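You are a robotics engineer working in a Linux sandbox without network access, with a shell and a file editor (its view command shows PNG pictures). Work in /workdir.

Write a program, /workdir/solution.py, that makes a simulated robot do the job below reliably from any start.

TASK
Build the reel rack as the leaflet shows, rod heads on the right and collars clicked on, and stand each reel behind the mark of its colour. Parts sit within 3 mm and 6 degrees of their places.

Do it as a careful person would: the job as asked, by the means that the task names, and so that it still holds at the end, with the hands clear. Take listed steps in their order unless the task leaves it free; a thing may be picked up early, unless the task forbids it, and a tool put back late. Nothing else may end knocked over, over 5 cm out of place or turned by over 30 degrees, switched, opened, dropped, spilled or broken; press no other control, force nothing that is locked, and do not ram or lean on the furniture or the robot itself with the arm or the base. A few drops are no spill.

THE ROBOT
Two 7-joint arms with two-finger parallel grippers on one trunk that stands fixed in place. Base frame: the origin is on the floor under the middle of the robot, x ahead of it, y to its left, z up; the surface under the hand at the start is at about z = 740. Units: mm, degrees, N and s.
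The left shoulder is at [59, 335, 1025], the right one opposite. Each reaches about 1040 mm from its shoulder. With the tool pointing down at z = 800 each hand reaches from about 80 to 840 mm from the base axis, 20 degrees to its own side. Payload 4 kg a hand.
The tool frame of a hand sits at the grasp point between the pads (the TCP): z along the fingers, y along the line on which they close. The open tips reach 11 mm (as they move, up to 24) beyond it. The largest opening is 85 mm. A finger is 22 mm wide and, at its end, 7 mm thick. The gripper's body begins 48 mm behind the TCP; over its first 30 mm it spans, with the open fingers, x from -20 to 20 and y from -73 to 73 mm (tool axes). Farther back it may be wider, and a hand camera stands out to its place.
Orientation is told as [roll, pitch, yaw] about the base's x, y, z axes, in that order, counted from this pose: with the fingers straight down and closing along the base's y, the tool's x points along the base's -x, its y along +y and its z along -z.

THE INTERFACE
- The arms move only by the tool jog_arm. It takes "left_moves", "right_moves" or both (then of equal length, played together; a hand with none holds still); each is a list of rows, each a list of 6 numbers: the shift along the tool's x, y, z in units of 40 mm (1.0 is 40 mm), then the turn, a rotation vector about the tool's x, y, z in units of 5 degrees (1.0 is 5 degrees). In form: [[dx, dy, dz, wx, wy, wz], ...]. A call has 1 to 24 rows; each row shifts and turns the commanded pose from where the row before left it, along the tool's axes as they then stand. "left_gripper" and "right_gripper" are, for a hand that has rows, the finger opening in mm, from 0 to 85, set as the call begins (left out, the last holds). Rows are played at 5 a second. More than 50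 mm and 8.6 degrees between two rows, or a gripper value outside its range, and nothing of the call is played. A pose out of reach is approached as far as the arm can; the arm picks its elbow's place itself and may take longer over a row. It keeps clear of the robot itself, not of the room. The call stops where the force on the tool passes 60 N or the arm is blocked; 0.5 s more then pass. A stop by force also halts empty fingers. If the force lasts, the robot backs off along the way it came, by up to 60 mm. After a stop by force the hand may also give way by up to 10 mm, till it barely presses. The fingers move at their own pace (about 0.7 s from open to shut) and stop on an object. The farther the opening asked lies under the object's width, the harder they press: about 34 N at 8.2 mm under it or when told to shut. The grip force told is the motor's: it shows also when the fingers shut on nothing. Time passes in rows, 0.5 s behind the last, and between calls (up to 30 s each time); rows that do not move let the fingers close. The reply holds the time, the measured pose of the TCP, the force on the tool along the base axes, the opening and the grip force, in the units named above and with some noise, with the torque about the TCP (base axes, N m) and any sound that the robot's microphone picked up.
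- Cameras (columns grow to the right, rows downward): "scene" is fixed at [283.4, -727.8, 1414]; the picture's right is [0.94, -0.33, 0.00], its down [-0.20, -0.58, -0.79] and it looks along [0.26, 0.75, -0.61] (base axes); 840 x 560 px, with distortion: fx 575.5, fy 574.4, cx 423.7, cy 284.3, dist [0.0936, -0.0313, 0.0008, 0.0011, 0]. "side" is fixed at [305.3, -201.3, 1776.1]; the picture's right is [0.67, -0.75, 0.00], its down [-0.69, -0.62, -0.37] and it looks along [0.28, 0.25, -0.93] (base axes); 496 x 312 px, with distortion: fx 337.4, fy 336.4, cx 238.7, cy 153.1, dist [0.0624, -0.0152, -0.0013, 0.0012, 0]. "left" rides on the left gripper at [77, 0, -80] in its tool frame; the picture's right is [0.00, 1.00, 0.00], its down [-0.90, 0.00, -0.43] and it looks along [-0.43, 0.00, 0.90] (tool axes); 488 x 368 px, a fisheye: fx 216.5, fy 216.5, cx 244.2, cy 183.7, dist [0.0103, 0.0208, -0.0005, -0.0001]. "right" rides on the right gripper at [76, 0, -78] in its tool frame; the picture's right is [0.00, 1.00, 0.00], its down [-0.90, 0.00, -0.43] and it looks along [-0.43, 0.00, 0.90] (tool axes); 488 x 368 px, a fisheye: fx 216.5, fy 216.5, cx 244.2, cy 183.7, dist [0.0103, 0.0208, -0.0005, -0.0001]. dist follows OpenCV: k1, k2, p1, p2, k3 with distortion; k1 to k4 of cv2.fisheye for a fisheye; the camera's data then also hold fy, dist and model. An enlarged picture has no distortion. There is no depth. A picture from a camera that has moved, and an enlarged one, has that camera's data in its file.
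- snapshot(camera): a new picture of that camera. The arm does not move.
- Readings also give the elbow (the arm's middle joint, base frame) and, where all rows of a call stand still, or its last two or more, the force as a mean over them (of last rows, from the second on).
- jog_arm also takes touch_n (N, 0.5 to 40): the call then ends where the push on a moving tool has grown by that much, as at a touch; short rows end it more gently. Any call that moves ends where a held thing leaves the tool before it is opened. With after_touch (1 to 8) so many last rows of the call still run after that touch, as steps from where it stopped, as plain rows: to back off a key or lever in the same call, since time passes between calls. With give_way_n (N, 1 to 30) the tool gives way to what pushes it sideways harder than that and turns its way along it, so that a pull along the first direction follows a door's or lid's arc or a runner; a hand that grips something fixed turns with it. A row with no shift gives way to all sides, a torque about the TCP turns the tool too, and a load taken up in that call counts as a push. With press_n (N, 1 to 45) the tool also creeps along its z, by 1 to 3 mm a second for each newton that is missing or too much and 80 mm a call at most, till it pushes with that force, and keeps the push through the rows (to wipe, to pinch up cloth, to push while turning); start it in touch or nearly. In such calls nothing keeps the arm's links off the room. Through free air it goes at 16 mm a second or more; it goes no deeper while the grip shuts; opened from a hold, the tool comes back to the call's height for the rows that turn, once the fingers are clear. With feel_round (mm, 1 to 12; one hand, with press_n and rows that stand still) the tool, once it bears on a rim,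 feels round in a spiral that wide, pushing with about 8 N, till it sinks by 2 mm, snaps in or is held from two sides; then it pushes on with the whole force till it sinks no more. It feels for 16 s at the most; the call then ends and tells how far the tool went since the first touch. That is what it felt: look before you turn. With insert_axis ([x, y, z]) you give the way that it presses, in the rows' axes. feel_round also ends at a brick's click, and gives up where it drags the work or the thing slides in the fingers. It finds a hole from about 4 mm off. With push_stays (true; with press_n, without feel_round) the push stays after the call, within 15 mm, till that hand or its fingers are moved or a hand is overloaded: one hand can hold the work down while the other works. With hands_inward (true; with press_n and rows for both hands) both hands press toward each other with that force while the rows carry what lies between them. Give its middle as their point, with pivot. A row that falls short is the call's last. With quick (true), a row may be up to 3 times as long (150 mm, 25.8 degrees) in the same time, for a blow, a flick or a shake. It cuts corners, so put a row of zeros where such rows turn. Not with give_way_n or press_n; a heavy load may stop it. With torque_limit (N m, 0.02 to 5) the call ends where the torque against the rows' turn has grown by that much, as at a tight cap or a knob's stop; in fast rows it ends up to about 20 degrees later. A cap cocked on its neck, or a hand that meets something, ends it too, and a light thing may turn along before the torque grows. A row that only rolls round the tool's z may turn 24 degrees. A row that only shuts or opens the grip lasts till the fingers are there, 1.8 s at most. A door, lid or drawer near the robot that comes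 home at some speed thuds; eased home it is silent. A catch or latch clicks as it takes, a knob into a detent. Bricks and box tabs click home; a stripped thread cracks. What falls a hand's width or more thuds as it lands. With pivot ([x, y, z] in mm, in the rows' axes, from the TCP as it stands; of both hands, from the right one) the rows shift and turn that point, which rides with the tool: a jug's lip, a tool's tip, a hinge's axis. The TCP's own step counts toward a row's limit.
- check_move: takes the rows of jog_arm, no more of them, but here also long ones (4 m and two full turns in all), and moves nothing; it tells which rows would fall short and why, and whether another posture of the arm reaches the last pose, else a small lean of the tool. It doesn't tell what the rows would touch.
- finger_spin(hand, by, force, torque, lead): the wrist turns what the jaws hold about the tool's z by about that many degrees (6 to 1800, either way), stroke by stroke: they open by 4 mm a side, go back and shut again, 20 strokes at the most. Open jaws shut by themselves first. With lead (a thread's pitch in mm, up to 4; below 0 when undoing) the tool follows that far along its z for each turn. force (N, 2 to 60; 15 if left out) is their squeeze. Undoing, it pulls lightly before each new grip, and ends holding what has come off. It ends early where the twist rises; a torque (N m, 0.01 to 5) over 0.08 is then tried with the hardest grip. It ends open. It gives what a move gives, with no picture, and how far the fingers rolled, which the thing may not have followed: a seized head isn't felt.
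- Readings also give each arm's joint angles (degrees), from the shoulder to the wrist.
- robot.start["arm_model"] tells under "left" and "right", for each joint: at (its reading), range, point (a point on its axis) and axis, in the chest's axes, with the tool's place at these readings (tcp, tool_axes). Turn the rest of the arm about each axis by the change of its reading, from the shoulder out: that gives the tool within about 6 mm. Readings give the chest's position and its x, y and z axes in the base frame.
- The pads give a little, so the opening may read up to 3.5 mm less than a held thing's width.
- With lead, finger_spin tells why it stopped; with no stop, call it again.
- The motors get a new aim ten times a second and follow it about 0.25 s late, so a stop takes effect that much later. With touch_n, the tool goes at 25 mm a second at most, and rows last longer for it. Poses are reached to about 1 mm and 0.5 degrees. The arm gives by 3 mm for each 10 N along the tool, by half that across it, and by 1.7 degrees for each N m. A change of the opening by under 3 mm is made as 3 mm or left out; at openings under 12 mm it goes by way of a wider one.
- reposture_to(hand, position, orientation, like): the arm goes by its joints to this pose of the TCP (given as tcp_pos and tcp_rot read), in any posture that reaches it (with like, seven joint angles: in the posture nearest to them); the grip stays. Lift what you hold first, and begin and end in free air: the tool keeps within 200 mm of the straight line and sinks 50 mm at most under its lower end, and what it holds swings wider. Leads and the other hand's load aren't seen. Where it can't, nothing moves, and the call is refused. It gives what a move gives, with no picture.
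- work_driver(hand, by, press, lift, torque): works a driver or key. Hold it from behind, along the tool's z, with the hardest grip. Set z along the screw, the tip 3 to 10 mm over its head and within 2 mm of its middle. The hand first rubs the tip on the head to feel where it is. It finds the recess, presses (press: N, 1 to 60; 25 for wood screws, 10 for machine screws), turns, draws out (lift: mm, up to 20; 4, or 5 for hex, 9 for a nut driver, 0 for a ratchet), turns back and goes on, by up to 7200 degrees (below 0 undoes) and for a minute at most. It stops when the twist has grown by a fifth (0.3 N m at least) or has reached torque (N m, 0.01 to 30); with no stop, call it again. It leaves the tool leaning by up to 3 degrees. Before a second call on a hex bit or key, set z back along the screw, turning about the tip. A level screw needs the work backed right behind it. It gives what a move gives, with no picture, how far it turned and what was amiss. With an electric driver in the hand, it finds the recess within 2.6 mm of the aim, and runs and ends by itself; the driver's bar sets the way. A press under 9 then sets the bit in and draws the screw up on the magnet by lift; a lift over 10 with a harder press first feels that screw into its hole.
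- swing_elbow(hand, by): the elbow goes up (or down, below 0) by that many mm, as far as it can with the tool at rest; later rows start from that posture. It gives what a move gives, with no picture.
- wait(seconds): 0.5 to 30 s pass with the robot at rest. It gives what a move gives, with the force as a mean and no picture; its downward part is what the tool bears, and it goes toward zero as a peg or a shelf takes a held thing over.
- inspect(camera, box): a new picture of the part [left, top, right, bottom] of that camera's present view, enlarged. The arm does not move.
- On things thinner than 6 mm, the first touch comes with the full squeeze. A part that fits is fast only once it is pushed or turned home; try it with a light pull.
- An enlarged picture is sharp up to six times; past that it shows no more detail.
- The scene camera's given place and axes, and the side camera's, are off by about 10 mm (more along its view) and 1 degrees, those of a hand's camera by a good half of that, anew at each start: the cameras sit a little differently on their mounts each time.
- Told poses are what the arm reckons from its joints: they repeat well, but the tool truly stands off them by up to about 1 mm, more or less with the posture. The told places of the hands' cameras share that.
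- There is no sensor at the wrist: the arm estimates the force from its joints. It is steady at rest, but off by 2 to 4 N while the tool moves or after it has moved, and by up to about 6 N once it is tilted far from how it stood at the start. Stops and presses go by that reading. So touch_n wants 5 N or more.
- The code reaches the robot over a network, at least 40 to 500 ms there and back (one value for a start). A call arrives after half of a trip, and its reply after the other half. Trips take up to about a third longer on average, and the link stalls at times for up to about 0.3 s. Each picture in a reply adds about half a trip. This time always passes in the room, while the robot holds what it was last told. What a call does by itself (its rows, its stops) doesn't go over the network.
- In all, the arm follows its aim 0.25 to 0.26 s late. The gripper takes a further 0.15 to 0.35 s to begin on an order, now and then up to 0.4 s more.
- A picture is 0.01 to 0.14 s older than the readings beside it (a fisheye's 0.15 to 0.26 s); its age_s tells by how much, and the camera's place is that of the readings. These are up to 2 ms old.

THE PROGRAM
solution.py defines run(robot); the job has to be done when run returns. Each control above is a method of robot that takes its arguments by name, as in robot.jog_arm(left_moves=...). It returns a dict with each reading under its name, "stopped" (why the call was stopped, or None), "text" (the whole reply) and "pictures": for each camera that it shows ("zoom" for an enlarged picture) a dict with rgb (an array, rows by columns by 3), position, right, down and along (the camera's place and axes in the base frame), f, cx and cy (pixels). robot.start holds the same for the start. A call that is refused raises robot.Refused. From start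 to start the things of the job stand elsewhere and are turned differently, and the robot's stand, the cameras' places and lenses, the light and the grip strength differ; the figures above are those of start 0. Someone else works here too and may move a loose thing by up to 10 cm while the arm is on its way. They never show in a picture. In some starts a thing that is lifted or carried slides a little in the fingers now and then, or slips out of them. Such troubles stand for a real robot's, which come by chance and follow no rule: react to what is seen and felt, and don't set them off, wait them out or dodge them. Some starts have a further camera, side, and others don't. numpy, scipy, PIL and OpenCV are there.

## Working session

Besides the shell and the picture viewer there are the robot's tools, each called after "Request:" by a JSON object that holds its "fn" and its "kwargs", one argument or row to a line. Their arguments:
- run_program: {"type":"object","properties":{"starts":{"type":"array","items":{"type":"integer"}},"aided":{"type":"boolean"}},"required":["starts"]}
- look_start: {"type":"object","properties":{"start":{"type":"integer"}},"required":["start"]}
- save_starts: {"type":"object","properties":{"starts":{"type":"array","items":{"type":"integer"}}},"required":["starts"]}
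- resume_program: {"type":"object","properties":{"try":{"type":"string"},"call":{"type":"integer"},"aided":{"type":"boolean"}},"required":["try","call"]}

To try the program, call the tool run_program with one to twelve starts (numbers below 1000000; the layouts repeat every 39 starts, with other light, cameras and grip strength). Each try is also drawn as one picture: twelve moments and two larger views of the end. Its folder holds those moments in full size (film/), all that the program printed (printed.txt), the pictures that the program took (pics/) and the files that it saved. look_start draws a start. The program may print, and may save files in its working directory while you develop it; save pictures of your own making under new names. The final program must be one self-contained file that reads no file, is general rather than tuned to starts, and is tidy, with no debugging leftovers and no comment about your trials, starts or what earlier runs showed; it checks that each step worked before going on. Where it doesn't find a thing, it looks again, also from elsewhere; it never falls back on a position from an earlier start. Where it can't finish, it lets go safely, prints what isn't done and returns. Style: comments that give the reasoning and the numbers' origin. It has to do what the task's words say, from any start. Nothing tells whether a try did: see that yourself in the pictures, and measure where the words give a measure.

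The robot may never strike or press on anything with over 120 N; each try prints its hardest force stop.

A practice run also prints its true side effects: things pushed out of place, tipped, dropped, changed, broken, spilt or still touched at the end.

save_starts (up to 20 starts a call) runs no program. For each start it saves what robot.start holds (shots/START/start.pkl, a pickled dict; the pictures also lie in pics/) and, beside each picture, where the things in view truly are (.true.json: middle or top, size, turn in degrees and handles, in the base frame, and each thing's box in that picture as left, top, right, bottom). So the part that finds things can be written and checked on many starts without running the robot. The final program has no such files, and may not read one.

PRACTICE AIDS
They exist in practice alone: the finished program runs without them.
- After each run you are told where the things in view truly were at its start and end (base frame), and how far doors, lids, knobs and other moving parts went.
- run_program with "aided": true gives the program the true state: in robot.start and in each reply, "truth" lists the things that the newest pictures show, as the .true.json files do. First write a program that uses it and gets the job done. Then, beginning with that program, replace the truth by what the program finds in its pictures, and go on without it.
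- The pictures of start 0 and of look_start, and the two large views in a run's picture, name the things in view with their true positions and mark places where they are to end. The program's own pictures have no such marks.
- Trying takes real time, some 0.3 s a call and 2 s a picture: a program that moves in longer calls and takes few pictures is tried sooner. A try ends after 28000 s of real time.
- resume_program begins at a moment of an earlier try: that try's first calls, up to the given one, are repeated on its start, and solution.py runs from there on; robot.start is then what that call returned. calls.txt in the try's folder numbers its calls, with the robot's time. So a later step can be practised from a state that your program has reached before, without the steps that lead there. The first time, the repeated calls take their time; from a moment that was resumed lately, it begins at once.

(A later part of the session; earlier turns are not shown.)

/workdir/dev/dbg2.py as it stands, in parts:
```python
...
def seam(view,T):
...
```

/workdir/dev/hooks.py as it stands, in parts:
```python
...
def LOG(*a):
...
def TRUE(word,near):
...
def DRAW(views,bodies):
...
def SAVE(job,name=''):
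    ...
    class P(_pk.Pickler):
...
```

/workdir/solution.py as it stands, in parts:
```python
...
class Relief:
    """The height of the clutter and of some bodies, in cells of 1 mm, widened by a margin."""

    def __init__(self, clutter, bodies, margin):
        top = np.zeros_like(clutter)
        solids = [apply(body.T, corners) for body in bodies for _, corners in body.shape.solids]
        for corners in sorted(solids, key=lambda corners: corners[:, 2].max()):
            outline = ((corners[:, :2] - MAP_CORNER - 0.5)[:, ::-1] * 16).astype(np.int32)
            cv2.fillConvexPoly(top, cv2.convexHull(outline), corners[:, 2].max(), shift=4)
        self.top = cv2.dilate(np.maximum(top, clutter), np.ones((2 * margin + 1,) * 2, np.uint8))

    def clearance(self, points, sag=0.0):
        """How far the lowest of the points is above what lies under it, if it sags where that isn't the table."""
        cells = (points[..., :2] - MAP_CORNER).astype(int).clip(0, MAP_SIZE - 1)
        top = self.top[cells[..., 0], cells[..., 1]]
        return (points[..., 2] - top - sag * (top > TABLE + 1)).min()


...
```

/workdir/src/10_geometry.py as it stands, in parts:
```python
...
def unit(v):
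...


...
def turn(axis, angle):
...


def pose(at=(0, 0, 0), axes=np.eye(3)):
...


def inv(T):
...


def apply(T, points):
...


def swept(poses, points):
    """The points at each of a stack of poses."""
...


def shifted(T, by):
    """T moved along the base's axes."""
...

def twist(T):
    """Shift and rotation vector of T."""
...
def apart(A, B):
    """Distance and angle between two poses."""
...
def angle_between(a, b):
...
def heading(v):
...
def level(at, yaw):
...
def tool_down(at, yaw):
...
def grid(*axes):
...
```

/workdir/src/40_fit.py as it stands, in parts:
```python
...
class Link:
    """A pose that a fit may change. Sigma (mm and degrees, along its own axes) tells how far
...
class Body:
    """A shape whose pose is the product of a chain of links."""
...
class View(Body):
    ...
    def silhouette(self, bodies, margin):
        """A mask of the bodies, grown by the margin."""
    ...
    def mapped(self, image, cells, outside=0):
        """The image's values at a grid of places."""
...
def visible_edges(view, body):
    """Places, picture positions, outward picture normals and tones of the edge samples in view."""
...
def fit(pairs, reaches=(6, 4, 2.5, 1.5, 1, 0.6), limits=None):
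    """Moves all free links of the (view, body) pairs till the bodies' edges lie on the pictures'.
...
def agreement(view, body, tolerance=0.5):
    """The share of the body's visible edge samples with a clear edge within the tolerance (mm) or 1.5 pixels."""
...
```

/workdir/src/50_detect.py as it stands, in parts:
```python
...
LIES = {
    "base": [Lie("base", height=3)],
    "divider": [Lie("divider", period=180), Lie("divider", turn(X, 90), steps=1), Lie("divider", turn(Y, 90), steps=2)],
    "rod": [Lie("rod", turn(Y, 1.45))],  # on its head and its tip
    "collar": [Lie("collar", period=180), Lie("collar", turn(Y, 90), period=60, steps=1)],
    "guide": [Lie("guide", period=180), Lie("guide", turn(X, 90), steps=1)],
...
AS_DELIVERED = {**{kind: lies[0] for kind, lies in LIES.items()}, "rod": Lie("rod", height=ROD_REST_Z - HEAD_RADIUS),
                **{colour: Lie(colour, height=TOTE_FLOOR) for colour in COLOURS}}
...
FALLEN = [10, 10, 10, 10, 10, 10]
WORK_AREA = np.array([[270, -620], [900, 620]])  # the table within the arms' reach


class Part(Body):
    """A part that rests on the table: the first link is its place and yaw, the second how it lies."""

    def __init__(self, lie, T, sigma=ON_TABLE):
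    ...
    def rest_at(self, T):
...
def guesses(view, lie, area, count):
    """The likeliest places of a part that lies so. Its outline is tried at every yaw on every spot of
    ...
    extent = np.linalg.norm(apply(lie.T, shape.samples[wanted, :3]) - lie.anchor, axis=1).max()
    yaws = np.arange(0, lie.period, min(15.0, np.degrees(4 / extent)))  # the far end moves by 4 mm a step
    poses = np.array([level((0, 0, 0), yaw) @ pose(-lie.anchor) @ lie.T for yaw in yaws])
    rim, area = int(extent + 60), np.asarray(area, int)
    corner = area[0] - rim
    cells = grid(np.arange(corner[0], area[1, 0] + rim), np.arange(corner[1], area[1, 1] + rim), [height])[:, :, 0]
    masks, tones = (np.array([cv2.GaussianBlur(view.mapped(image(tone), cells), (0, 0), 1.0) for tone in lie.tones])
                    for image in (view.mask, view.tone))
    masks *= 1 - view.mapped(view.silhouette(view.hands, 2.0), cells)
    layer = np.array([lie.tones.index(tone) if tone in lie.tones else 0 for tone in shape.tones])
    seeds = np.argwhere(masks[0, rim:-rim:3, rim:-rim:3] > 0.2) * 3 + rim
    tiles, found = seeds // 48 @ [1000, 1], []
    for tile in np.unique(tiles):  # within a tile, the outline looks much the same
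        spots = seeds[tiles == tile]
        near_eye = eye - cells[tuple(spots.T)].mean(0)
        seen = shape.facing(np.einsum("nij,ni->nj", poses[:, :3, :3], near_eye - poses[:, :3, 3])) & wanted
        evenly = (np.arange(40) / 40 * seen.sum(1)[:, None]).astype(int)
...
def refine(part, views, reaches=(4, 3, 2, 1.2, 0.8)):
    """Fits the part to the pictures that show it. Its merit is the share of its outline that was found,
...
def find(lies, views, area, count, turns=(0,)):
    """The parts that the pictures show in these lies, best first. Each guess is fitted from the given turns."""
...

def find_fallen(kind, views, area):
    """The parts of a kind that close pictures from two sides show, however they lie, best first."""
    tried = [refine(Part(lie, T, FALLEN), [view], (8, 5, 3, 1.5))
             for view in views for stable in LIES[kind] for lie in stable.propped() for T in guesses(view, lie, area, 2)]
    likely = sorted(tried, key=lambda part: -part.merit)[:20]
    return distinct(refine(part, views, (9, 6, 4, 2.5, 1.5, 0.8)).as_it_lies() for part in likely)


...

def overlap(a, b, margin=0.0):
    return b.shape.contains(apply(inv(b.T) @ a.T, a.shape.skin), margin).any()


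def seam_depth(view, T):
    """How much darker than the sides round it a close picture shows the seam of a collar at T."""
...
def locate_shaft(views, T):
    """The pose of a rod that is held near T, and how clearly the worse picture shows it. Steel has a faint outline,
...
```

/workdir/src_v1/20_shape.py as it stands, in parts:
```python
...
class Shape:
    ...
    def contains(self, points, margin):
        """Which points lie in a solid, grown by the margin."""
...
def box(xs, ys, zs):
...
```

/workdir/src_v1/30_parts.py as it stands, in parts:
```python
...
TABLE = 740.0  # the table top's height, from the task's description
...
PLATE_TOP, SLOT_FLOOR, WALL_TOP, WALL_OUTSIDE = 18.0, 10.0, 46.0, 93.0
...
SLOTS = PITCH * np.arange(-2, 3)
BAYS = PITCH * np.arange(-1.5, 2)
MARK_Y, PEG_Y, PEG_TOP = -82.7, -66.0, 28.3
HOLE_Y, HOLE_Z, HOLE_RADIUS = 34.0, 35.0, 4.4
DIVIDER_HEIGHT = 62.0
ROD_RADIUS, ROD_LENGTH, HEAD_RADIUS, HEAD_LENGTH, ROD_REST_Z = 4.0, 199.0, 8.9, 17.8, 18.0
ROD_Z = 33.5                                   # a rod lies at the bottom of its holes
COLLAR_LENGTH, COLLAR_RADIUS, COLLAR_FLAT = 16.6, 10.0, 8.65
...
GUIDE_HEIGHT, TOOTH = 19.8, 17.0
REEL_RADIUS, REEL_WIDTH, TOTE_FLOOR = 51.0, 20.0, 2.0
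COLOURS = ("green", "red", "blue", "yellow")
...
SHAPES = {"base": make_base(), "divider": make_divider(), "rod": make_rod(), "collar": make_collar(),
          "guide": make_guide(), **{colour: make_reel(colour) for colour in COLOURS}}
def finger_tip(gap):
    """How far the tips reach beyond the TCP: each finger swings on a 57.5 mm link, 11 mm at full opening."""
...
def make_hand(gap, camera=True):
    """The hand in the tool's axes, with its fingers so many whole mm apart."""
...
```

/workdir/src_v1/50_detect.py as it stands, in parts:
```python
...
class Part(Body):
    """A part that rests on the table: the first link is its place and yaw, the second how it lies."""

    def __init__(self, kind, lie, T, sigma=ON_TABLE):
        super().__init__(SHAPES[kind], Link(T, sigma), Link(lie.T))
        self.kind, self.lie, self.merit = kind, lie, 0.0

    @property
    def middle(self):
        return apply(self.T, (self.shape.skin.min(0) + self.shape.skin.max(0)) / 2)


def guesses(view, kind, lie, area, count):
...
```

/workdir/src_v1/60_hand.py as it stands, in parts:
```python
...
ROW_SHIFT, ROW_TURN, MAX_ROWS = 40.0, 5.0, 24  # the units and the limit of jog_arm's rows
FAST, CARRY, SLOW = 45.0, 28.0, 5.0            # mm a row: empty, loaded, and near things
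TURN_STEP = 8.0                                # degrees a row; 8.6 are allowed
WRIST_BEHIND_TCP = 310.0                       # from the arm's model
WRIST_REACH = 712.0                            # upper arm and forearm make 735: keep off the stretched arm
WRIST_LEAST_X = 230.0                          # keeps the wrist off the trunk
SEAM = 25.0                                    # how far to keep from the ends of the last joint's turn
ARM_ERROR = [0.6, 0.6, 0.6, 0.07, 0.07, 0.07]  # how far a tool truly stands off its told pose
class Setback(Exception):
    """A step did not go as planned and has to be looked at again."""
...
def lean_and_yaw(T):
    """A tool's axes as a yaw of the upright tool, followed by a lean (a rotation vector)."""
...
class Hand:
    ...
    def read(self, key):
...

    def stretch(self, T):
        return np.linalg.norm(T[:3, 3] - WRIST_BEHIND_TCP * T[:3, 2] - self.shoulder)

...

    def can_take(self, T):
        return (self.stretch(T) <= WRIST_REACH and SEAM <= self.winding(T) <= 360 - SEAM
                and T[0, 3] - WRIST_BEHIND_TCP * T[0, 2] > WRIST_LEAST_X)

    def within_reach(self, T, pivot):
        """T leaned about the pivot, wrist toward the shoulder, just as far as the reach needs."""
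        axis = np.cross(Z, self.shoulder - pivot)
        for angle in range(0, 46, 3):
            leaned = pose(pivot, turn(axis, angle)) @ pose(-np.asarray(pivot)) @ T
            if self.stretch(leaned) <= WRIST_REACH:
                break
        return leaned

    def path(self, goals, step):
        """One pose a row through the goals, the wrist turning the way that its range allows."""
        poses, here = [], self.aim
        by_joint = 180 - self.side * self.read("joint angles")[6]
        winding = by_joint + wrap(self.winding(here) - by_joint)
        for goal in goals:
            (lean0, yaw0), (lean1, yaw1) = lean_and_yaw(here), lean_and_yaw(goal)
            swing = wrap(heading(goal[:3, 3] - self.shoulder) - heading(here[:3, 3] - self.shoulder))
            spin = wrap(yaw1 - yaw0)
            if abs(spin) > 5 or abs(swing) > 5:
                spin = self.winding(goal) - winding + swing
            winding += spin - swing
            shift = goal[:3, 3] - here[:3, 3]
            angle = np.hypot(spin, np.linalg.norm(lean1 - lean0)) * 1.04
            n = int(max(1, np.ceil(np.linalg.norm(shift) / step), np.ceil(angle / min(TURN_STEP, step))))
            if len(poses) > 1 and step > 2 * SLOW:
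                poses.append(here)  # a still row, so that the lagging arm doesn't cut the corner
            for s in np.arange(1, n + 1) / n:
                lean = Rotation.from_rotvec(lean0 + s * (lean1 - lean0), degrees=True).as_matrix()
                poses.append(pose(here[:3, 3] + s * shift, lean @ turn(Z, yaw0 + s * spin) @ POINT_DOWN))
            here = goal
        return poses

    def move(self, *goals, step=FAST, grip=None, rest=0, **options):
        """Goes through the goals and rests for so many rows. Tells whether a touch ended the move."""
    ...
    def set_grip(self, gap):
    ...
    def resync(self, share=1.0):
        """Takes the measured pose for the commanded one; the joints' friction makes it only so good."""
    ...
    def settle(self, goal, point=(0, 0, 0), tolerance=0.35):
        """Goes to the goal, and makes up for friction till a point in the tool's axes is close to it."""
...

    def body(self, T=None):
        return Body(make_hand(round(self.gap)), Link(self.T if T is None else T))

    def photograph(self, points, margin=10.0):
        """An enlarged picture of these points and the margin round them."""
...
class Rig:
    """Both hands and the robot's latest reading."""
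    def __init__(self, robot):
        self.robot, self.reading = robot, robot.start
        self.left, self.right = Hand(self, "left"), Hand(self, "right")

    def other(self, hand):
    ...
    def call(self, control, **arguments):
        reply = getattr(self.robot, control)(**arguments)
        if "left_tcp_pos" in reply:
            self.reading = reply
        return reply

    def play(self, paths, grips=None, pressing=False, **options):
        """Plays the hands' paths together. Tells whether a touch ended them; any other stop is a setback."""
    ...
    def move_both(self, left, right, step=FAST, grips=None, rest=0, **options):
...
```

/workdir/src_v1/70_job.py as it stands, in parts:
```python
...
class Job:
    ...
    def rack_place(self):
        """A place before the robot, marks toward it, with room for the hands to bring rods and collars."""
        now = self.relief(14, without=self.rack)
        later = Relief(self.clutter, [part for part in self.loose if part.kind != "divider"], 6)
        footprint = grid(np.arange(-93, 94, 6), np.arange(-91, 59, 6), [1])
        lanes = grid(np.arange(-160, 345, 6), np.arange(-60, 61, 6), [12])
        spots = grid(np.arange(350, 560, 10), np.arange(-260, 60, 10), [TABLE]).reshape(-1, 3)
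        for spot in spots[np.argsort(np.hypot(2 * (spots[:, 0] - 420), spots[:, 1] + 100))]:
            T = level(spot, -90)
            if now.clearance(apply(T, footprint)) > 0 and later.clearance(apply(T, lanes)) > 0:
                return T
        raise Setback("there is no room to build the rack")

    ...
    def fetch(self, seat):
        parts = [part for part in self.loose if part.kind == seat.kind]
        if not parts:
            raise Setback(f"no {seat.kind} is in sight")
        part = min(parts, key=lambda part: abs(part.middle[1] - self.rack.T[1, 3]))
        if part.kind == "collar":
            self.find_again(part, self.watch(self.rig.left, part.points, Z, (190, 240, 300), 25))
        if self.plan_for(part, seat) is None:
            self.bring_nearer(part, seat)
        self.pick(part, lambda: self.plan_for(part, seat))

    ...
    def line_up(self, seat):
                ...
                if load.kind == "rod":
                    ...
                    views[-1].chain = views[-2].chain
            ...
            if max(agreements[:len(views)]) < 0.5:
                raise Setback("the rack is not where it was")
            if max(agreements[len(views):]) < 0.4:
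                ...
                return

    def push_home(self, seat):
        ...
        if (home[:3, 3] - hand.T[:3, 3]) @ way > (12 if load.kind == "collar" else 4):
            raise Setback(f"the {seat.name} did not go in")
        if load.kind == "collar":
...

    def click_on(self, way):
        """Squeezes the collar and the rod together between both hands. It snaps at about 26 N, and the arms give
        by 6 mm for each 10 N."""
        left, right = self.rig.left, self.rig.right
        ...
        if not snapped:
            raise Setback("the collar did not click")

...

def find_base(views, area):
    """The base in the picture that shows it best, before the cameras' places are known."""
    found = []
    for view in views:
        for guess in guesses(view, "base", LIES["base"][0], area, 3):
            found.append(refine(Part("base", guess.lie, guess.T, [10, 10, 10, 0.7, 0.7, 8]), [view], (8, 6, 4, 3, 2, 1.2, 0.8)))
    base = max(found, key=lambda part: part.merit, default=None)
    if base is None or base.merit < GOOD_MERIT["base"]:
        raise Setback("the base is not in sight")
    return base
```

View /workdir/tmp/m.png

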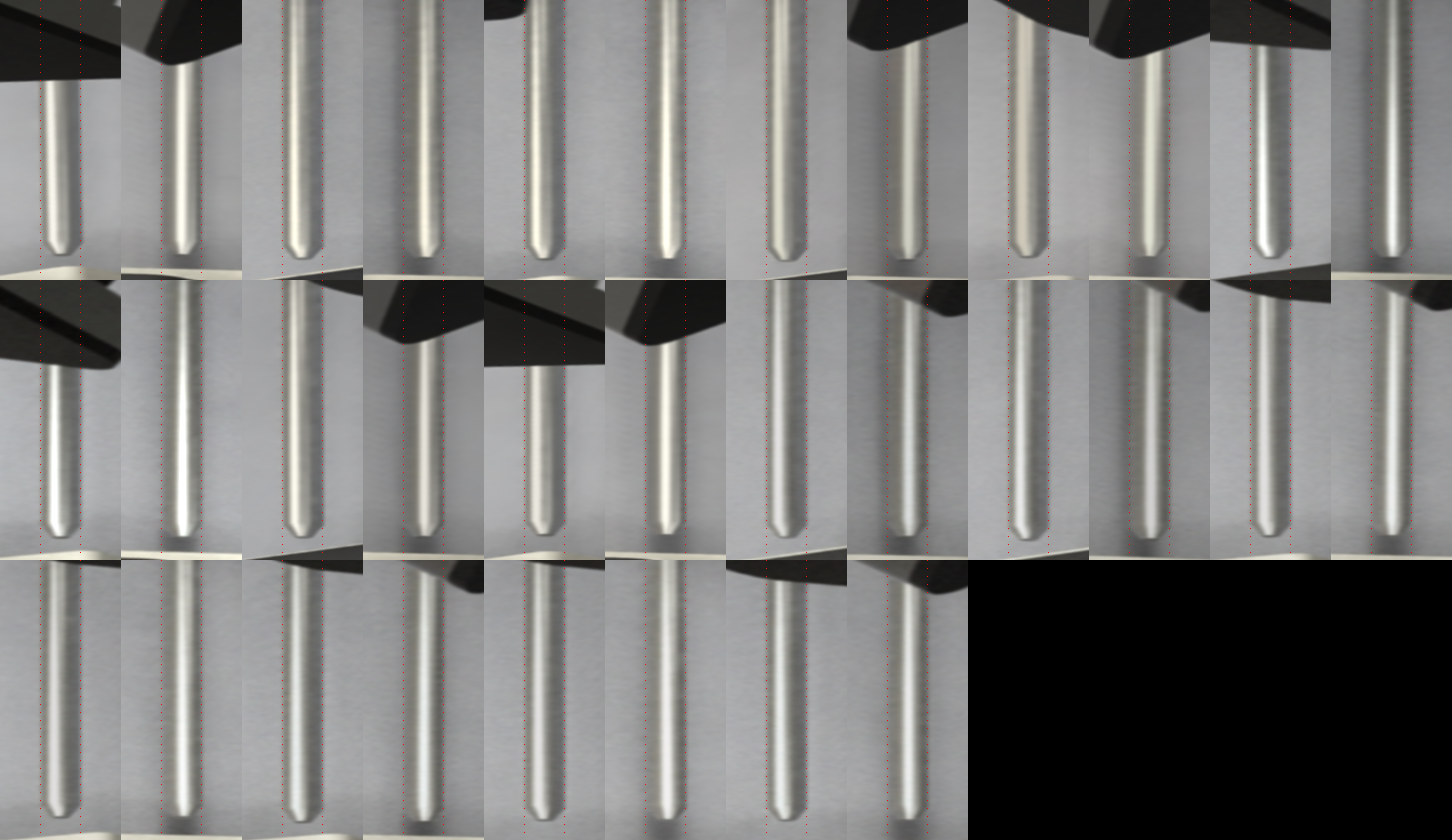

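```bash
cd /workdir; python3 - <<'E'
p='src/50_detect.py'; s=open(p).read()
s=s.replace("masks *= 1 - view.mapped(view.silhouette(view.hands, 2.0), cells)",
 "masks *= 1 - view.mapped(view.silhouette([body for body in view.screens if body.shape is not SHAPES[\"base\"]], 2.0), cells)")
s=s.replace('''def find_fallen(''','''def find_base(views, area):
    """The base in the picture that shows it best, before the cameras' places are known."""
    lie = AS_DELIVERED["base"]
    found = [refine(Part(lie, T, [10, 10, 10, 0.7, 0.7, 8]), [view], (8, 6, 4, 3, 2, 1.2, 0.8))
             for view in views for T in guesses(view, lie, area, 3)]
    return max((base for base in found if base.merit > FAR_MERIT["base"]), key=lambda base: base.merit, default=None)


def find_fallen(''')
s=s.replace('''WORK_AREA = np.array([[270, -620], [900, 620]])  # the table within the arms' reach
''','''WORK_AREA = np.array([[270, -620], [900, 620]])  # the table within the arms' reach

# The share of its outline that a part shows at least, in wide and in close pictures. Grey and steel are faint.
FAR_MERIT = {"base": 0.55, "divider": 0.55, "rod": 0.35, "collar": 0.6, "guide": 0.4, **dict.fromkeys(COLOURS, 0.45)}
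CLOSE_MERIT = {"base": 0.6, "divider": 0.55, "rod": 0.35, "collar": 0.7, "guide": 0.45, **dict.fromkeys(COLOURS, 0.5)}
''')
s=s.replace('''def overlap(a, b, margin=0.0):
    return b.shape.contains(apply(inv(b.T) @ a.T, a.shape.skin), margin).any()
''','''def overlap(a, b, margin=0.0):
    """Whether one body reaches into the other, grown by the margin."""
    return any(p.shape.contains(apply(inv(p.T) @ q.T, q.shape.skin), margin).any() for p, q in ((a, b), (b, a)))
''')
open(p,'w').write(s)
E
cat > src/55_table.py <<'E'


# ----------------------------------------------------------------------------
# What else stands on the table
# ----------------------------------------------------------------------------

MAP_CORNER, MAP_SIZE, MAP_CELL = np.array([200, -720]), np.array([840, 1440]), 4
LOW_CLUTTER = 30.0   # the tote and the rods' rest are no higher
LEAFLET_SLOPE = 2.3  # the leaflets lean back by 25 degrees or more


class Survey:
    """What some wide pictures show of the table."""

    def __init__(self, views):
        self.views = views
        self.cells = grid(*(np.arange(0, size, MAP_CELL) + low + MAP_CELL / 2
                            for low, size in zip(MAP_CORNER, MAP_SIZE)), [TABLE])[:, :, 0]
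        bare = np.any([view.mapped(view.mask("table") * (1 - view.silhouette(view.hands, 2.0)), self.cells) > 0.9
                       for view in views], 0)
        patches, _ = ndimage.label(ndimage.binary_opening(bare, np.ones((2, 2))))
        self.bare = patches == np.bincount(patches[patches > 0], minlength=1).argmax()

    def parts(self, lies, count, known):
        """The best parts in these lies. Drawings on a leaflet lie far from bare table, the tote's walls
        close to a reel, and a rod's head looks like a collar."""
        depth, parts = ndimage.distance_transform_edt(~self.bare) * MAP_CELL, []
        for part in find(lies, self.views, WORK_AREA, count + 5):
            cell = ((part.middle[:2] - MAP_CORNER) // MAP_CELL).astype(int).clip(0, np.array(depth.shape) - 1)
            if (part.merit > FAR_MERIT[part.kind] and (part.kind in COLOURS or depth[tuple(cell)] < 40)
                    and not any(overlap(part, other, 6 if other.kind in COLOURS + ("rod",) else -2) for other in known)):
                parts.append(part)
        return parts[:count + 8 * (lies[0].kind == "collar")]  # another kit's pulleys may pass for collars

    def clutter(self, parts):
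        """A height map of what is neither bare table nor a part: low at its rim, rising inward like a leaflet."""
        behind_part = np.any([view.mapped(view.silhouette(parts, 4.0), self.cells) > 0 for view in self.views], 0)
        shown = np.any([view.mapped(view.silhouette(parts + view.hands, 4.0), self.cells, 1) == 0 for view in self.views], 0)
        clutter = ndimage.binary_opening(~self.bare & (shown | ~behind_part), np.ones((2, 2)))
        tall = clutter & (self.cells[..., 0] > WORK_AREA[0, 0] + 100)
        for part in parts:
            if part.kind in COLOURS:
                tall &= np.linalg.norm(self.cells[..., :2] - part.middle[:2], axis=-1) > 70  # the tote
        rise = LEAFLET_SLOPE * MAP_CELL * ndimage.distance_transform_edt(tall)
        top = TABLE + clutter * np.maximum(LOW_CLUTTER, np.minimum(rise, 300))
        return top.repeat(MAP_CELL, 0).repeat(MAP_CELL, 1).astype(np.float32)


class Relief:
    """The height of the clutter and of some bodies, in cells of 1 mm, widened by a margin."""

    def __init__(self, clutter, bodies, margin):
        top = np.zeros_like(clutter)
        solids = [apply(body.T, corners) for body in bodies for _, corners in body.shape.solids]
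        for corners in sorted(solids, key=lambda corners: corners[:, 2].max()):
            outline = ((corners[:, :2] - MAP_CORNER - 0.5)[:, ::-1] * 16).astype(np.int32)
            cv2.fillConvexPoly(top, cv2.convexHull(outline), corners[:, 2].max(), shift=4)
        self.top = cv2.dilate(np.maximum(top, clutter), np.ones((2 * margin + 1,) * 2, np.uint8))

    def clearance(self, points):
        """For each set of points, how far the lowest is above what lies under it."""
        cells = (points[..., :2] - MAP_CORNER).astype(int).clip(0, MAP_SIZE - 1)
        return (points[..., 2] - self.top[cells[..., 0], cells[..., 1]]).min(-1)
E
python3 - <<'E'
p='/workdir/src/60_hand.py'; s=open(p).read()
s=s.replace('''FAST, CARRY, SLOW = 45.0, 28.0, 5.0            # mm a row: empty, loaded, and near things''','''FAST, CARRY, SLOW = 45.0, 16.0, 5.0            # mm a row: empty, loaded, and near things''')
s=s.replace('''WRIST_BEHIND_TCP = 310.0                       # from the arm's model
WRIST_REACH = 712.0                            # upper arm and forearm make 735: keep off the stretched arm
''','''UPPER_ARM, FOREARM, WRIST_BEHIND_TCP = 421.0, 314.0, 310.0  # from the arm's model
WRIST_REACH = 712.0                            # keeps off the stretched arm
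''')
s=s.replace('''    def can_take(self, T):
        return (self.stretch(T) <= WRIST_REACH and SEAM <= self.winding(T) <= 360 - SEAM
                and T[0, 3] - WRIST_BEHIND_TCP * T[0, 2] > WRIST_LEAST_X)
''','''    def can_take(self, T):
        """Whether the arm takes the pose with its elbow up. Far leaned, the wrist has to stay bent downward."""
        wrist = T[:3, 3] - WRIST_BEHIND_TCP * T[:3, 2]
        line, stretch, lean = wrist - self.shoulder, self.stretch(T), angle_between(T[:3, 2], -Z)
        if stretch > WRIST_REACH or wrist[0] < WRIST_LEAST_X or lean > 56 or not SEAM <= self.winding(T) <= 360 - SEAM:
            return False
        if lean < 36:
            return True
        dip = np.degrees(np.arccos((stretch ** 2 + FOREARM ** 2 - UPPER_ARM ** 2) / (2 * stretch * FOREARM)))
        forearm = turn(np.cross(Z, line), dip) @ line
        return np.cross(forearm, T[:3, 2]) @ np.cross(Z, line) > 0 and 25 < angle_between(forearm, T[:3, 2]) < 105
''')
s=s.replace('''    def path(self, goals, step):
        """One pose a row through the goals, the wrist turning the way that its range allows."""''','''    def path(self, goals, step, rows=1):
        """One pose a row through the goals, so many rows to each at least, the wrist turning the way its range allows."""''')
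s=s.replace("n = int(max(1, np.ceil(np.linalg.norm(shift) / step)","n = int(max(rows, np.ceil(np.linalg.norm(shift) / step)")
s=s.replace('''    def stretch(self, T):''','''    @property
    def pinching(self):
        return self.gap > 3 and self.read("grasp_force") > 5

    def stretch(self, T):''')
s=s.replace('''    def body(self, T=None):
        return Body(make_hand(round(self.gap)), Link(self.T if T is None else T))''','''    def body(self, T=None, gap=None):
        return Body(make_hand(round(self.gap if gap is None else gap)), Link(self.T if T is None else T))''')
s=s.replace('''        self.left, self.right = Hand(self, "left"), Hand(self, "right")
''','''        self.hands = self.left, self.right = Hand(self, "left"), Hand(self, "right")
''')
s=s.replace('''        reply = getattr(self.robot, control)(**arguments)
''','''        try:
            reply = getattr(self.robot, control)(**arguments)
        except self.robot.Refused as refusal:
            raise Setback(f"{control} was refused: {refusal}") from refusal
''')
open(p,'w').write(s)
E
cat > src/65_plan.py <<'E'


# ----------------------------------------------------------------------------
# Where parts go, and how they are held
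# ----------------------------------------------------------------------------

HOVER = 105.0  # this far back from a grasp, the hand's camera has the part in the middle of its view
REEL_Z = ROD_Z + np.sqrt((REEL_RADIUS + ROD_RADIUS) ** 2 - HOLE_Y ** 2)  # a reel rests on both rods
ROLLING = ("rod",) + COLOURS
ROUND = ROLLING + ("collar",)  # in the rack, their turn about their own x doesn't matter


def twins(kind, T):
    """The poses in which a part looks the same as at T."""
    return [T] if kind in ("base", "rod") else [T, T @ pose(axes=turn(X if kind == "collar" else Z, 180))]


class Seat:
    """A part's place in the rack's axes. It goes in along 'way', from 'standoff' mm before the place, with the
    hand's camera on the side 'camera'. 'eyes' are the directions from which the free hand watches, and 'leads'
    the part's points that have to hit their holes. With a 'lane', it comes from so far behind the rack."""

    def __init__(self, name, kind, hand, T, way, standoff, camera, eyes, leads=((0, 0, 0),), lane=0):
        self.name, self.kind, self.hand, self.T = name, kind, hand, T
        self.way, self.standoff, self.camera, self.eyes, self.leads, self.lane = way, standoff, camera, eyes, leads, lane

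    def holds(self, T):
        """Whether a part at T, in the rack's axes, sits within the task's 3 mm and 6 degrees."""
        if self.kind in ROUND:
            angle = min(angle_between(P[:3, 0], T[:3, 0]) for P in twins(self.kind, self.T))
        else:
            angle = min(apart(P, T)[1] for P in twins(self.kind, self.T))
        return apart(self.T, T)[0] < 3 and angle < 6


ROD_SIDES = (("back", HOLE_Y), ("front", -HOLE_Y))
SEATS = (  # in the leaflet's order
    [Seat(f"divider {i + 1}", "divider", "left", pose((x, 0, SLOT_FLOOR)), -Z, 38, Y, [(0.85, 0, 1)],
          [(0, -52, 0), (0, 52, 0)], lane=125) for i, x in enumerate(SLOTS)]
    + [Seat(f"{side} rod", "rod", "right", level((WALL_OUTSIDE, y, ROD_Z + 1), 180), -X, ROD_LENGTH + 14, X,
            [(-0.45, -0.8, 0.85), (-0.45, 0.15, 1)], [(ROD_LENGTH, 0, 0)]) for side, y in ROD_SIDES]
    + [Seat(f"{side} collar", "collar", "left", pose((-WALL_OUTSIDE - COLLAR_LENGTH / 2, y, ROD_Z - 0.5)), X, 24, -X,
            [(0.7, 0, 1)]) for side, y in ROD_SIDES]
    + [Seat("tape guide", "guide", "left", pose((0, PEG_Y, PLATE_TOP)), -Z, 26, -Y, [(0.85, -0.3, 0.9)],
            [(-73, 0, 0), (73, 0, 0)])]
    + [Seat(f"{colour} reel", colour, "left", pose((x, 0, REEL_Z)), -Z, 62, Y, [(0.85, 0, 1)], lane=125)
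       for colour, x in zip(COLOURS, BAYS)])


class Fitted(Body):
    """A part in its seat: it goes wherever the rack goes."""

    def __init__(self, seat, rack):
        super().__init__(SHAPES[seat.kind], rack.chain[0], Link(seat.T))
        self.seat, self.kind = seat, seat.kind


class Grip:
    """A way to pinch a part, in its own axes: the pads close along 'across' on 'width' mm, from 'opening'. The tips
    go 'bite' mm beyond 'point', or up to 'spare' less where they would meet the table or the part's own 'floor'.
    The hand may lean by up to 'lean' about the closing line, and roll by up to 'roll' across it.
    With 'ahead', the camera is on the other side."""

    def __init__(self, across, point, width, opening, bite, spare=4.5, floor=-np.inf, lean=30, roll=0, ahead=None):
        self.across, self.point, self.width, self.opening = across, point, width, opening
        self.bite, self.spare, self.floor, self.ahead = bite, spare, floor, ahead
        self.tilts = list(itertools.product(range(-lean, lean + 1, 6), range(-roll, roll + 1, 6)))

    def tools(self, T):
        """The tool's poses on a part at T."""
        across = T[:3, :3] @ self.across
        if abs(across[2]) > 0.71:
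            return
        down, tip = unit(across * across[2] - Z), finger_tip(self.width)
        corners = box([-11, 11], np.array([-1, 1]) * (self.opening / 2 + 7), [tip])
        for y, (lean, roll) in itertools.product((across, -across), self.tilts):
            axes = np.c_[np.cross(y, down), y, down] @ turn(Y, lean) @ turn(X, roll)
            tool = pose(apply(T, self.point) + (self.bite - tip) * axes[:, 2], axes)
            lack = max(0, TABLE + 1.4 - apply(tool, corners)[:, 2].min(), self.floor - apply(inv(T) @ tool, corners)[:, 2].min())
            if lack < -self.spare * axes[2, 2] and (self.ahead is None or axes[:, 0] @ T[:3, :3] @ self.ahead < 0):
                yield backed_off(tool, lack / -axes[2, 2])


# The grips with which a part can go into the rack.
GRIPS = {
    # The fingers go into the second and fourth slot, over the base's centre of weight.
    "base": [Grip(X, (0, -13, PLATE_TOP), 60.2, 66, 5.5, 2.5, floor=SLOT_FLOOR + 1.5)],
    "divider": [Grip(X, (0, y, 51), 12, opening, 10) for opening in (19, 16) for y in (0, -10, 10)],
    # The pads stay 2 mm behind the head's face and 3.5 mm behind the collar's, which have to meet the wall.
    "rod": [Grip(Y, (-13, 0, 0), 2 * HEAD_RADIUS, 28, 7, 3.5, lean=0, roll=30, ahead=X)],
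    "collar": [Grip(Y, (-6.2, 0, 0), 2 * COLLAR_RADIUS, 28, 7.2, 3, lean=12, ahead=X)],
    # By its middle tooth: there is no room for a finger between the guide and the dividers.
    "guide": [Grip(X, (0, 0, 16), TOOTH, 23, 3.6, 3, floor=12.3)],
    **{colour: [Grip(X, (0, 0, 0), REEL_WIDTH, 28, 28 - REEL_RADIUS)] for colour in COLOURS}}

# Further grips, to bring a part nearer or to turn it over: leaned one way to take it, the other way to lay it down.
OTHER_GRIPS = {
    "divider": [Grip(Z, (0, 0, 31), DIVIDER_HEIGHT, 72, 4.5, 11, lean=48)]
               + [Grip(X, (0, y, 38), 12, 21, 8, lean=54) for y in (-30, 30)],
    "rod": [Grip(Y, (-8, 0, 0), 2 * HEAD_RADIUS, 28, 7, 3.5, lean=18, roll=24)],
    "collar": [Grip(Y, (0, 0, 0), 2 * COLLAR_RADIUS, 27, 7.2, 12, lean=54, roll=12),
               Grip(X, (0, 0, 0), COLLAR_LENGTH, 24, 7.2, 6, roll=6)],
    "guide": [Grip(Y, (0, 0, 10), 14.2, 23, 6), Grip(X, (0, 0, 16), TOOTH, 23, 3.6, 11, floor=4, lean=48)]}


class Load(Body):
    """A part in a hand, which is the first link of its chain. The second is its slide between the pads."""
    SLIDE = [5, 0.8, 5, 0.7, 6, 0.7]

    def __init__(self, hand, part, grip, tool):
        pinch = pose((0, 0, finger_tip(grip.width) - 8))
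        super().__init__(part.shape, hand, Link(pinch, self.SLIDE), Link(inv(tool @ pinch) @ part.T))
        self.hand, self.part, self.kind, self.grip, self.grasp = hand, part, part.kind, grip, tool

    @property
    def in_hand(self):
        return self.chain[1].T @ self.chain[2].T

    @property
    def sag(self):
        """How far the part can slide and swing down before it leaves the fingers."""
        return 8.0 if self.kind in ("base", "collar") else 22.0

    def seen_at(self, T):
        self.chain[1].T = inv(self.hand.T) @ T @ inv(self.chain[2].T)

    def tools_for(self, T, roll):
        """The tool's poses that put the part at T; with roll, turned about the part's x till most upright."""
        tool = inv(self.in_hand)
        return [P @ pose(axes=turn(X, roll * (heading(-P[2, 1:3]) - heading(tool[1:3, 2])))) @ tool for P in twins(self.kind, T)]


def backed_off(T, distance):
    return T @ pose((0, 0, -distance))
E
git -C /workdir status >/dev/null 2>&1 || (git init -q . && printf 'runs\nshots\ntmp\nstart0\n__pycache__\nsrc_v1\n' > .gitignore); rm src/70_job.py
cat > src/70_bench.py <<'E'


# ----------------------------------------------------------------------------
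# Knowing the table, and getting about over it
# ----------------------------------------------------------------------------

HEADROOM = 9.5  # mm over whatever a hand or its load passes
KIT = {**dict.fromkeys(COLOURS, 1), "rod": 2, "divider": 5, "guide": 1, "collar": 2}  # easiest to tell first
PLATE = box([-93, 93], [-91, 58], [PLATE_TOP])


class Bench:
    """Where everything is, how the hands get round it, and how they look at it."""

    def __init__(self, robot):
        self.rig = Rig(robot)
        self.rack, self.load = None, None
        self.loose, self.fitted = [], {}
        self.disturbed = set()  # the kinds that may no longer lie as they were laid out
        self.clutter = np.full(MAP_SIZE, TABLE + 110, np.float32)  # until surveyed: as high as the reels

    def assembly(self):
        held = self.load and self.load.part
        return [self.rack, *self.fitted.values()] if self.rack and self.rack is not held else []

    def still_loose(self, kind):
        return KIT[kind] - sum(body.kind == kind for body in self.fitted.values())

    def relief(self, margin, without=None):
        return Relief(self.clutter, [body for body in self.loose + self.assembly() if body is not without], margin)

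    def crowded(self, hand, poses):
        other = self.rig.other(hand).body()
        return any(overlap(hand.body(T), other, 30.0) for T in poses[::-3])

    def make_room(self, hand, poses):
        if self.crowded(hand, poses):
            if self.load and self.load.hand is not hand:
                raise Setback("the hands are in each other's way")
            self.park(self.rig.other(hand))

    def hop(self, hand, goal, gap):
        """The goals that lead an empty hand straight to the goal or, if anything is in the way, just over it."""
        line = np.array([hand.aim] + hand.path([goal], 8.0))
        lack = HEADROOM - self.relief(8).clearance(swept(line, make_hand(round(max(hand.gap, gap))).skin))
        height = (line[:, 2, 3] + lack).max()
        return [shifted(T, Z * max(height - T[2, 3], 0)) for T in (hand.aim, goal) if lack.max() > 0] + [goal]

    def travel(self, hand, goal, gap):
        """Goes to the goal. Fingers that stand between things are lifted out before they open."""
        goals = self.hop(hand, goal, gap)
        self.make_room(hand, hand.path(goals, FAST))
        if len(goals) > 1 and gap > hand.gap + 5:
            hand.move(goals.pop(0))
        hand.move(*goals, grip=gap, rest=1)

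    def park(self, hand):
        at = np.array([400, hand.side * 430, 1020])
        if np.linalg.norm(hand.T[:3, 3] - at) > 5:
            goal = tool_down(at, heading(at - hand.shoulder) + np.clip(hand.winding(hand.aim), 60, 300))
            hand.move(*self.hop(hand, goal, hand.gap))

    def carry(self, goal):
        """Takes the load to the goal, slowly and by the way on which it would fall least far: over the table if it can."""
        load, hand, relief = self.load, self.load.hand, self.relief(8)
        held, fingers = apply(load.in_hand, load.shape.skin), make_hand(round(hand.gap)).skin
        start, end = hand.aim[:2, 3], goal[:2, 3]

        def route(via, turning, stride=1):
            """The turning poses along two straight legs, each as low as it may be, and the legs' length."""
            poses, legs = np.array([hand.aim] + turning), np.cumsum(np.linalg.norm([0 * via, via - start, end - via], axis=1))
            for axis in (0, 1):
                poses[:, axis, 3] = np.interp(np.linspace(0, legs[-1], len(poses)), legs, [start[axis], via[axis], end[axis]])
            poses[:, 2, 3] += HEADROOM - np.minimum(relief.clearance(swept(poses, fingers[::stride])),
                                                    relief.clearance(swept(poses, held[::stride])) - load.sag)
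            return poses, legs[-1]

        def risk(via, turning=hand.path([goal], FAST, rows=40)):
            poses, length = route(via, turning, 5)
            fall = swept(poses, held[::5])[..., 2].min(1) - TABLE
            return length * np.mean(fall ** 2) + 1e9 * sum(not hand.can_take(T) for T in poses[::8])

        low, high = np.minimum(start, end) - 180, np.maximum(start, end) + 180
        vias = [(start + end) / 2, *grid(*map(np.arange, low, high, (45, 45))).reshape(-1, 2)]
        via = min(vias, key=risk)
        length = np.linalg.norm(via - start) + np.linalg.norm(end - via)
        poses, _ = route(via, hand.path([goal], FAST, rows=int(length / CARRY) + 1))
        # It rises a row before it has to, and no faster than it goes; it doesn't dip under a high goal at the end.
        heights, rows = ndimage.maximum_filter1d(poses[:, 2, 3], 3), np.arange(len(poses))
        heights[-1] = max(heights[-1], goal[2, 3])
        poses[:, 2, 3] = (heights - CARRY * np.abs(rows - rows[:, None])).max(1)
        rise, sink = (np.linspace(a, b, 2 + int(apart(a, b)[0] / CARRY)) for a, b in ((hand.aim, poses[0]), (poses[-1], goal)))
        self.make_room(hand, poses)
        LOG('carry', load.kind, 'via', via, 'length %.0f' % length, 'fall', (swept(poses, held)[..., 2].min(1) - TABLE).round()[::3])
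        self.rig.play({hand: [*rise[1:], *poses, *sink, goal]})

    def look(self, hand, points, margin=10.0):
        view = hand.photograph(points, margin)
        view.screens += self.assembly() + ([self.load] if self.load else [])
        return view

    def watch(self, hand, points, toward_eye, distances=(300, 350, 400, 450), margin=10.0):
        """Photographs the points from about that direction, with the least awkward pose of the hand."""
        target, mount, relief, choices = (points.min(0) + points.max(0)) / 2, hand.mount.T, self.relief(15), []
        for detour in (np.zeros(3), *(angle * way for angle in (12, 24) for way in (X, -X, Y, -Y))):
            ray = -Rotation.from_rotvec(detour, degrees=True).apply(unit(toward_eye))
            for yaw in range(0, 360, 15):
                upright = tool_down((0, 0, 0), yaw)[:3, :3]
                swing = Rotation.align_vectors(ray, upright @ mount[:3, 2])[0].as_rotvec(degrees=True)
                lean = max(np.linalg.norm(swing) - 10, 0)  # 10 degrees off the camera's axis is clear of the fingers
                axes = turn(swing, lean) @ upright
                for distance in distances:
                    T = pose(target - distance * ray - axes @ mount[:3, 3], axes)
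                    if lean < 35 and hand.can_take(T):
                        swivel = abs(hand.winding(T) - hand.winding(hand.aim))
                        choices.append((lean + 3 * np.linalg.norm(detour) + 0.1 * swivel + 0.2 * distance, T))
        for _, T in sorted(choices, key=lambda choice: choice[0]):
            if relief.clearance(apply(T, make_hand(85).skin)) > 15 and not (
                    self.load and (self.crowded(hand, [T]) or self.crowded(hand, hand.path(self.hop(hand, T, 85), FAST)))):
                self.travel(hand, T, 85)
                return self.look(hand, points, margin)
        raise Setback(f"the {hand.name} hand has nowhere to watch from")

    def wide_views(self, thorough=False):
        """Four pictures from 300 mm up that cover the table; if thorough, four more from nearer and farther."""
        views = []
        for hand in self.rig.hands:
            if hand.T[2, 3] < 1000 or hand.side * hand.T[1, 3] < 0:
                self.park(hand)
        for x, *ys in [(540, 130, -370), (540, 370, -130)] + thorough * [(400, 220, -220), (660, 220, -220)]:
            self.rig.move_both(*([tool_down((x, y, 1040), 90 * np.sign(y))] for y in ys), rest=1,
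                               grips=dict.fromkeys(self.rig.hands, 85))
            for hand, y in zip(self.rig.hands, ys):
                views.append(hand.photograph(box([x - 270, x + 310], [y - 220 * hand.side, y + 180 * hand.side], [TABLE]), 0))
        return views

    def survey(self, views):
        """Finds the rack, all parts that are still loose, and what else stands about."""
        self.follow_rack(views)
        table, self.loose = Survey(views), []
        for kind in KIT:
            if self.still_loose(kind):
                lies = list(dict.fromkeys([AS_DELIVERED[kind]] + LIES[kind] * (kind in self.disturbed)))
                self.loose += table.parts(lies, self.still_loose(kind), self.assembly() + self.loose)
        self.clutter = table.clutter(self.assembly() + self.loose)
        LOG('survey', [(p.kind, p.lie.steps, *p.middle.round().tolist(), round(float(p.merit), 2)) for p in self.loose], 'rack', self.rack.middle)
        return table

    def follow_rack(self, views):
        """Finds the rack again, wherever it has gone."""
        for view in views:
            view.screens = view.hands + self.assembly() + ([self.load] if self.load else [])
        before = self.rack.T
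        if refine(self.rack, views).merit < 0.75:
            self.rack.rest_at(before)
            trials = []
            for T in [before] + [T for view in views for T in guesses(view, self.rack.lie, WORK_AREA, 2)]:
                self.rack.rest_at(T)
                trials.append((refine(self.rack, views, (8, 6, 4, 3, 2, 1.2, 0.8)).merit, self.rack.T))
            merit, T = max(trials, key=lambda trial: trial[0])
            self.rack.rest_at(T if merit > 0.4 else before)
            if merit <= 0.4:
                raise Setback("the rack is not in sight")
        self.rack.rest_at(self.rack.T)

    def align(self, views):
        """Fits the rack to close pictures. The first one counts as told; the others may err as their arms do."""
        self.rack.rest_at(self.rack.T)
        before = self.rack.T
        for view in views[1:]:
            view.chain[0].sigma = 2 * np.array(ARM_ERROR)
        agreements = fit([(view, self.rack) for view in views], (6, 4, 2.5, 1.5, 1, 0.6))
        LOG('align', np.round(agreements, 2), twist(inv(before) @ self.rack.T))
        for view in views:
            view.chain[0].sigma = None
        if max(agreements) < 0.6:
            self.rack.rest_at(before)
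            raise Setback("the rack is not where it was")

    def calibrate(self):
        """Finds the base, and from three pictures of it with each hand turned differently, where the cameras
        truly sit on the hands (up to 16 mm off their told places) and how the two arms' reckonings differ."""
        for hand in self.rig.hands:
            hand.mount.T = hand.told_mount
        wide = self.wide_views(thorough="base" in self.disturbed)
        base, views = find_base(wide, WORK_AREA), []
        if base is None:
            raise Setback("the base is not in sight")
        middle = base.middle * [1, 1, 0] + Z * TABLE
        for hand in self.rig.hands[::-1]:
            self.park(self.rig.other(hand))
            for winding in (90, 180, 270)[::hand.side]:
                T = tool_down(middle + 175 * Z, heading(middle - hand.shoulder) + winding) @ pose((-45, 0, 0))
                hand.move(hand.within_reach(T, middle), rest=1)
                views.append(hand.photograph(base.points, 20))
                seen, tool = find_base(views[-1:], middle[:2] + [[-170], [170]]), views[-1].chain[0]
                if seen is None:
                    raise Setback("the base has moved")
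                tool.T, tool.sigma = base.T @ inv(seen.T) @ tool.T, np.array(ARM_ERROR)
        rack = Part(base.lie, level((*base.T[:2, 3], TABLE), heading(base.T[:3, 0])), [30, 30, 0.1, 0.02, 0.02, 8])
        for hand in self.rig.hands:
            hand.mount.sigma = np.array([8, 8, 12, 0.7, 0.7, 0.7])
        agreements = fit([(view, rack) for view in views], (2, 2, 1.5, 1, 1, 0.6))
        for hand in self.rig.hands:
            hand.mount.sigma = None
        if min(agreements) < 0.75 or max(apart(view.chain[0].first, view.chain[0].T)[0] for view in views) > 3:
            raise Setback("the pictures of the base don't agree")
        for hand in self.rig.hands:
            tools = [view.chain[0] for view in views if view.chain[1] is hand.mount]
            error = np.mean([apply(tool.T @ inv(tool.first), middle) - middle for tool in tools], 0)
            hand.offset, hand.aim = hand.offset + error, shifted(hand.aim, error)
            LOG('offset', hand.name, hand.offset, np.round(agreements, 2))
        self.rack = Part(base.lie, rack.T)
        self.survey(wide)
E
cat > src/75_handle.py <<'E'


# ----------------------------------------------------------------------------
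# Picking parts up and laying them down
# ----------------------------------------------------------------------------

GUARD = 9.0  # N: a touch that ends a careful move; the reading drifts by up to 4 N


class Handler(Bench):
    def __init__(self, robot):
        super().__init__(robot)
        self.in_work = None  # the part or the load that was handled last

    def plan(self, part, grips, hands, suits):
        """The best load that a hand can make of the part: in reach, upright, clear of all else, fit for its purpose."""
        reliefs = [self.relief(margin, without=part) for margin in (0, 2, 5)]
        choices = [(angle_between(tool[:3, 2], -Z) + 2 * rank + 0.01 * hand.stretch(tool) + 0.02 * abs(hand.winding(tool) - 180),
                    hand, grip, tool) for rank, grip in enumerate(grips) for tool in grip.tools(part.T) for hand in hands
                   if hand.can_take(tool) and hand.can_take(backed_off(tool, 40))]
        best, least = None, np.inf
        for cost, hand, grip, tool in sorted(choices, key=lambda choice: choice[0]):
            if cost >= least:
                break
            points = swept([backed_off(tool, back) for back in (0, 15, 40)], make_hand(grip.opening).skin)
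            tight = sum(relief.clearance(points).min() < 0 for relief in reliefs)
            load = Load(hand, part, grip, tool)
            if tight < 3 and cost + 8 * tight ** 2 < least and suits(load):
                best, least = load, cost + 8 * tight ** 2
        return best

    def find_again(self, part, view):
        """Updates the part from a close picture. A collar is told, and its ends apart, by its seam."""
        view.screens = [body for body in view.screens if body is not part]
        anchor = apply(part.chain[0].T, part.lie.anchor)
        others = [other for other in self.loose if other is not part]
        turns = (0, 45, 90, 135) if part.kind == "collar" else (0,)  # its outline is nearly round
        found = [seen for seen in find([part.lie], [view], anchor[:2] + [[-24], [24]], 3, turns)
                 if seen.merit > CLOSE_MERIT[part.kind] and not any(overlap(seen, other, -3.0) for other in others)]
        if not found:
            raise Setback(f"the {part.kind} is no longer where it was")
        T = found[0].chain[0].T
        if part.kind == "collar" and part.lie.steps == 0:
            ends = (T, T @ level((0, 0, 0), 180))
            depths = [seam_depth(view, end @ part.lie.T) for end in ends]
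            LOG('seam', np.round(depths, 3))
            if max(depths) < 0.03:  # a seam is a tenth darker, and grain a hundredth
                raise Setback("what looked like a collar has no seam")
            T = ends[np.argmax(depths)]
        part.rest_at(T)
        LOG('find_again', part.kind, 'merit %.2f' % found[0].merit, part.middle, 'yaw %.1f' % heading(part.T[:3, 0]), 'true', TRUE(part.kind, part.middle))
        DRAW([view], [part])

    def pick(self, part, plan):
        """Looks at the part from above its grasp and again from just before it, then takes it.
        Tells whether the plan gave a grasp on the part as it turned out to lie."""
        self.in_work, load = part, plan()
        for _ in range(3):
            if load is None:
                return False
            hand, before = load.hand, load
            hover = hand.within_reach(backed_off(load.grasp, HOVER), part.middle)
            lack = HEADROOM - self.relief(8).clearance(apply(hover, make_hand(85).skin))
            self.travel(hand, shifted(hover, Z * max(lack, 0)), 85)
            self.find_again(part, self.look(hand, part.points, 25))
            load = plan()
            if load and load.hand is hand and apart(before.grasp, load.grasp)[1] < 20:
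                break
        else:
            return False
        tool, grip = load.grasp, load.grip
        LOG('grasp', hand.name, twist(inv(tool_down(tool[:3, 3], lean_and_yaw(tool)[1])) @ tool)[3:], 'width', grip.width)
        depth = finger_tip(grip.width) - apply(load.in_hand, part.shape.skin)[:, 2].min()
        hand.set_grip(grip.opening)
        self.travel(hand, backed_off(tool, min(depth + 14, 70)), grip.opening)
        if part.kind != "rod" and agreement(self.look(hand, part.points), part, 2.0) < 0.35:
            raise Setback(f"the {part.kind} has moved")
        if hand.move(tool, step=SLOW, rest=1, touch_n=GUARD):
            raise Setback(f"the fingers met something on the way to the {part.kind}")
        hand.set_grip(0)
        if not -4 < hand.gap - grip.width < 2:  # the pads give a little
            raise Setback(f"the fingers closed to {hand.gap:.1f} mm on the {part.kind}")
        self.in_work = self.load = load
        self.loose = [other for other in self.loose if other is not part]
        return True

    def release(self):
        """Opens no wider than the part's neighbours allow, and draws back to where the camera sees it."""
        load, hand = self.load, self.load.hand
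        self.in_work, self.load = Part(load.part.lie, load.T @ inv(load.part.lie.T)), None
        hand.set_grip(min(load.grip.opening, hand.gap + (4 if load.kind in COLOURS else 8)))
        hand.resync()
        hand.move(backed_off(hand.aim, 30), step=2 * SLOW)
        hand.move(hand.within_reach(backed_off(hand.aim, HOVER - 30), self.in_work.middle), rest=1)

    def laying(self, load, places):
        """The most upright pose of the tool that lays the load at one of the places, and that place; or None."""
        choices = [(angle_between(tool[:3, 2], -Z) + 0.05 * abs(load.hand.winding(tool) - 180) + 0.2 * rank, tool, place)
                   for rank, place in enumerate(places) for tool in load.tools_for(place.T, load.kind in ROLLING)
                   if load.hand.can_take(tool) and load.hand.can_take(backed_off(tool, 40))]
        relief = choices and self.relief(5, without=load.part)
        for _, tool, place in sorted(choices, key=lambda choice: choice[0]):
            if relief.clearance(apply(tool, make_hand(load.grip.opening).skin)) > 0:
                return tool, place
        return None

    def set_down(self, tool, place):
        """Lowers the load onto the table by touch. A hand that is relieved of the base's 7 N feels that, too."""
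        hand, part = self.load.hand, self.load.part
        self.carry(shifted(tool, Z * (HEADROOM + self.load.sag)))
        hand.move(shifted(tool, -0.5 * Z), step=3.0, rest=1, touch_n=GUARD + 6 * (part is self.rack))
        self.release()
        if part is self.rack:
            part.rest_at(place.T)
        else:
            self.loose.append(place)

    def study(self, kind, site):
        """The parts of a kind that lie near the site in any way, as two close pictures show them."""
        reach = 60 + np.ptp(SHAPES[kind].skin, axis=0).max() / 2
        points = [*site[:2], TABLE + 20] + box([-reach, reach], [-reach, reach], [0])
        hand = self.rig.left if site[1] > -100 else self.rig.right
        views = [self.watch(hand, points, eye) for eye in ((-0.1, 0.5 * hand.side, 1), (-0.45, -0.35 * hand.side, 1))]
        found = find_fallen(kind, views, site[:2] + [[-reach], [reach]])
        LOG('study', kind, site, [(p.lie.steps, p.middle.round(), round(float(p.merit), 2)) for p in found], 'true', TRUE(kind, site))
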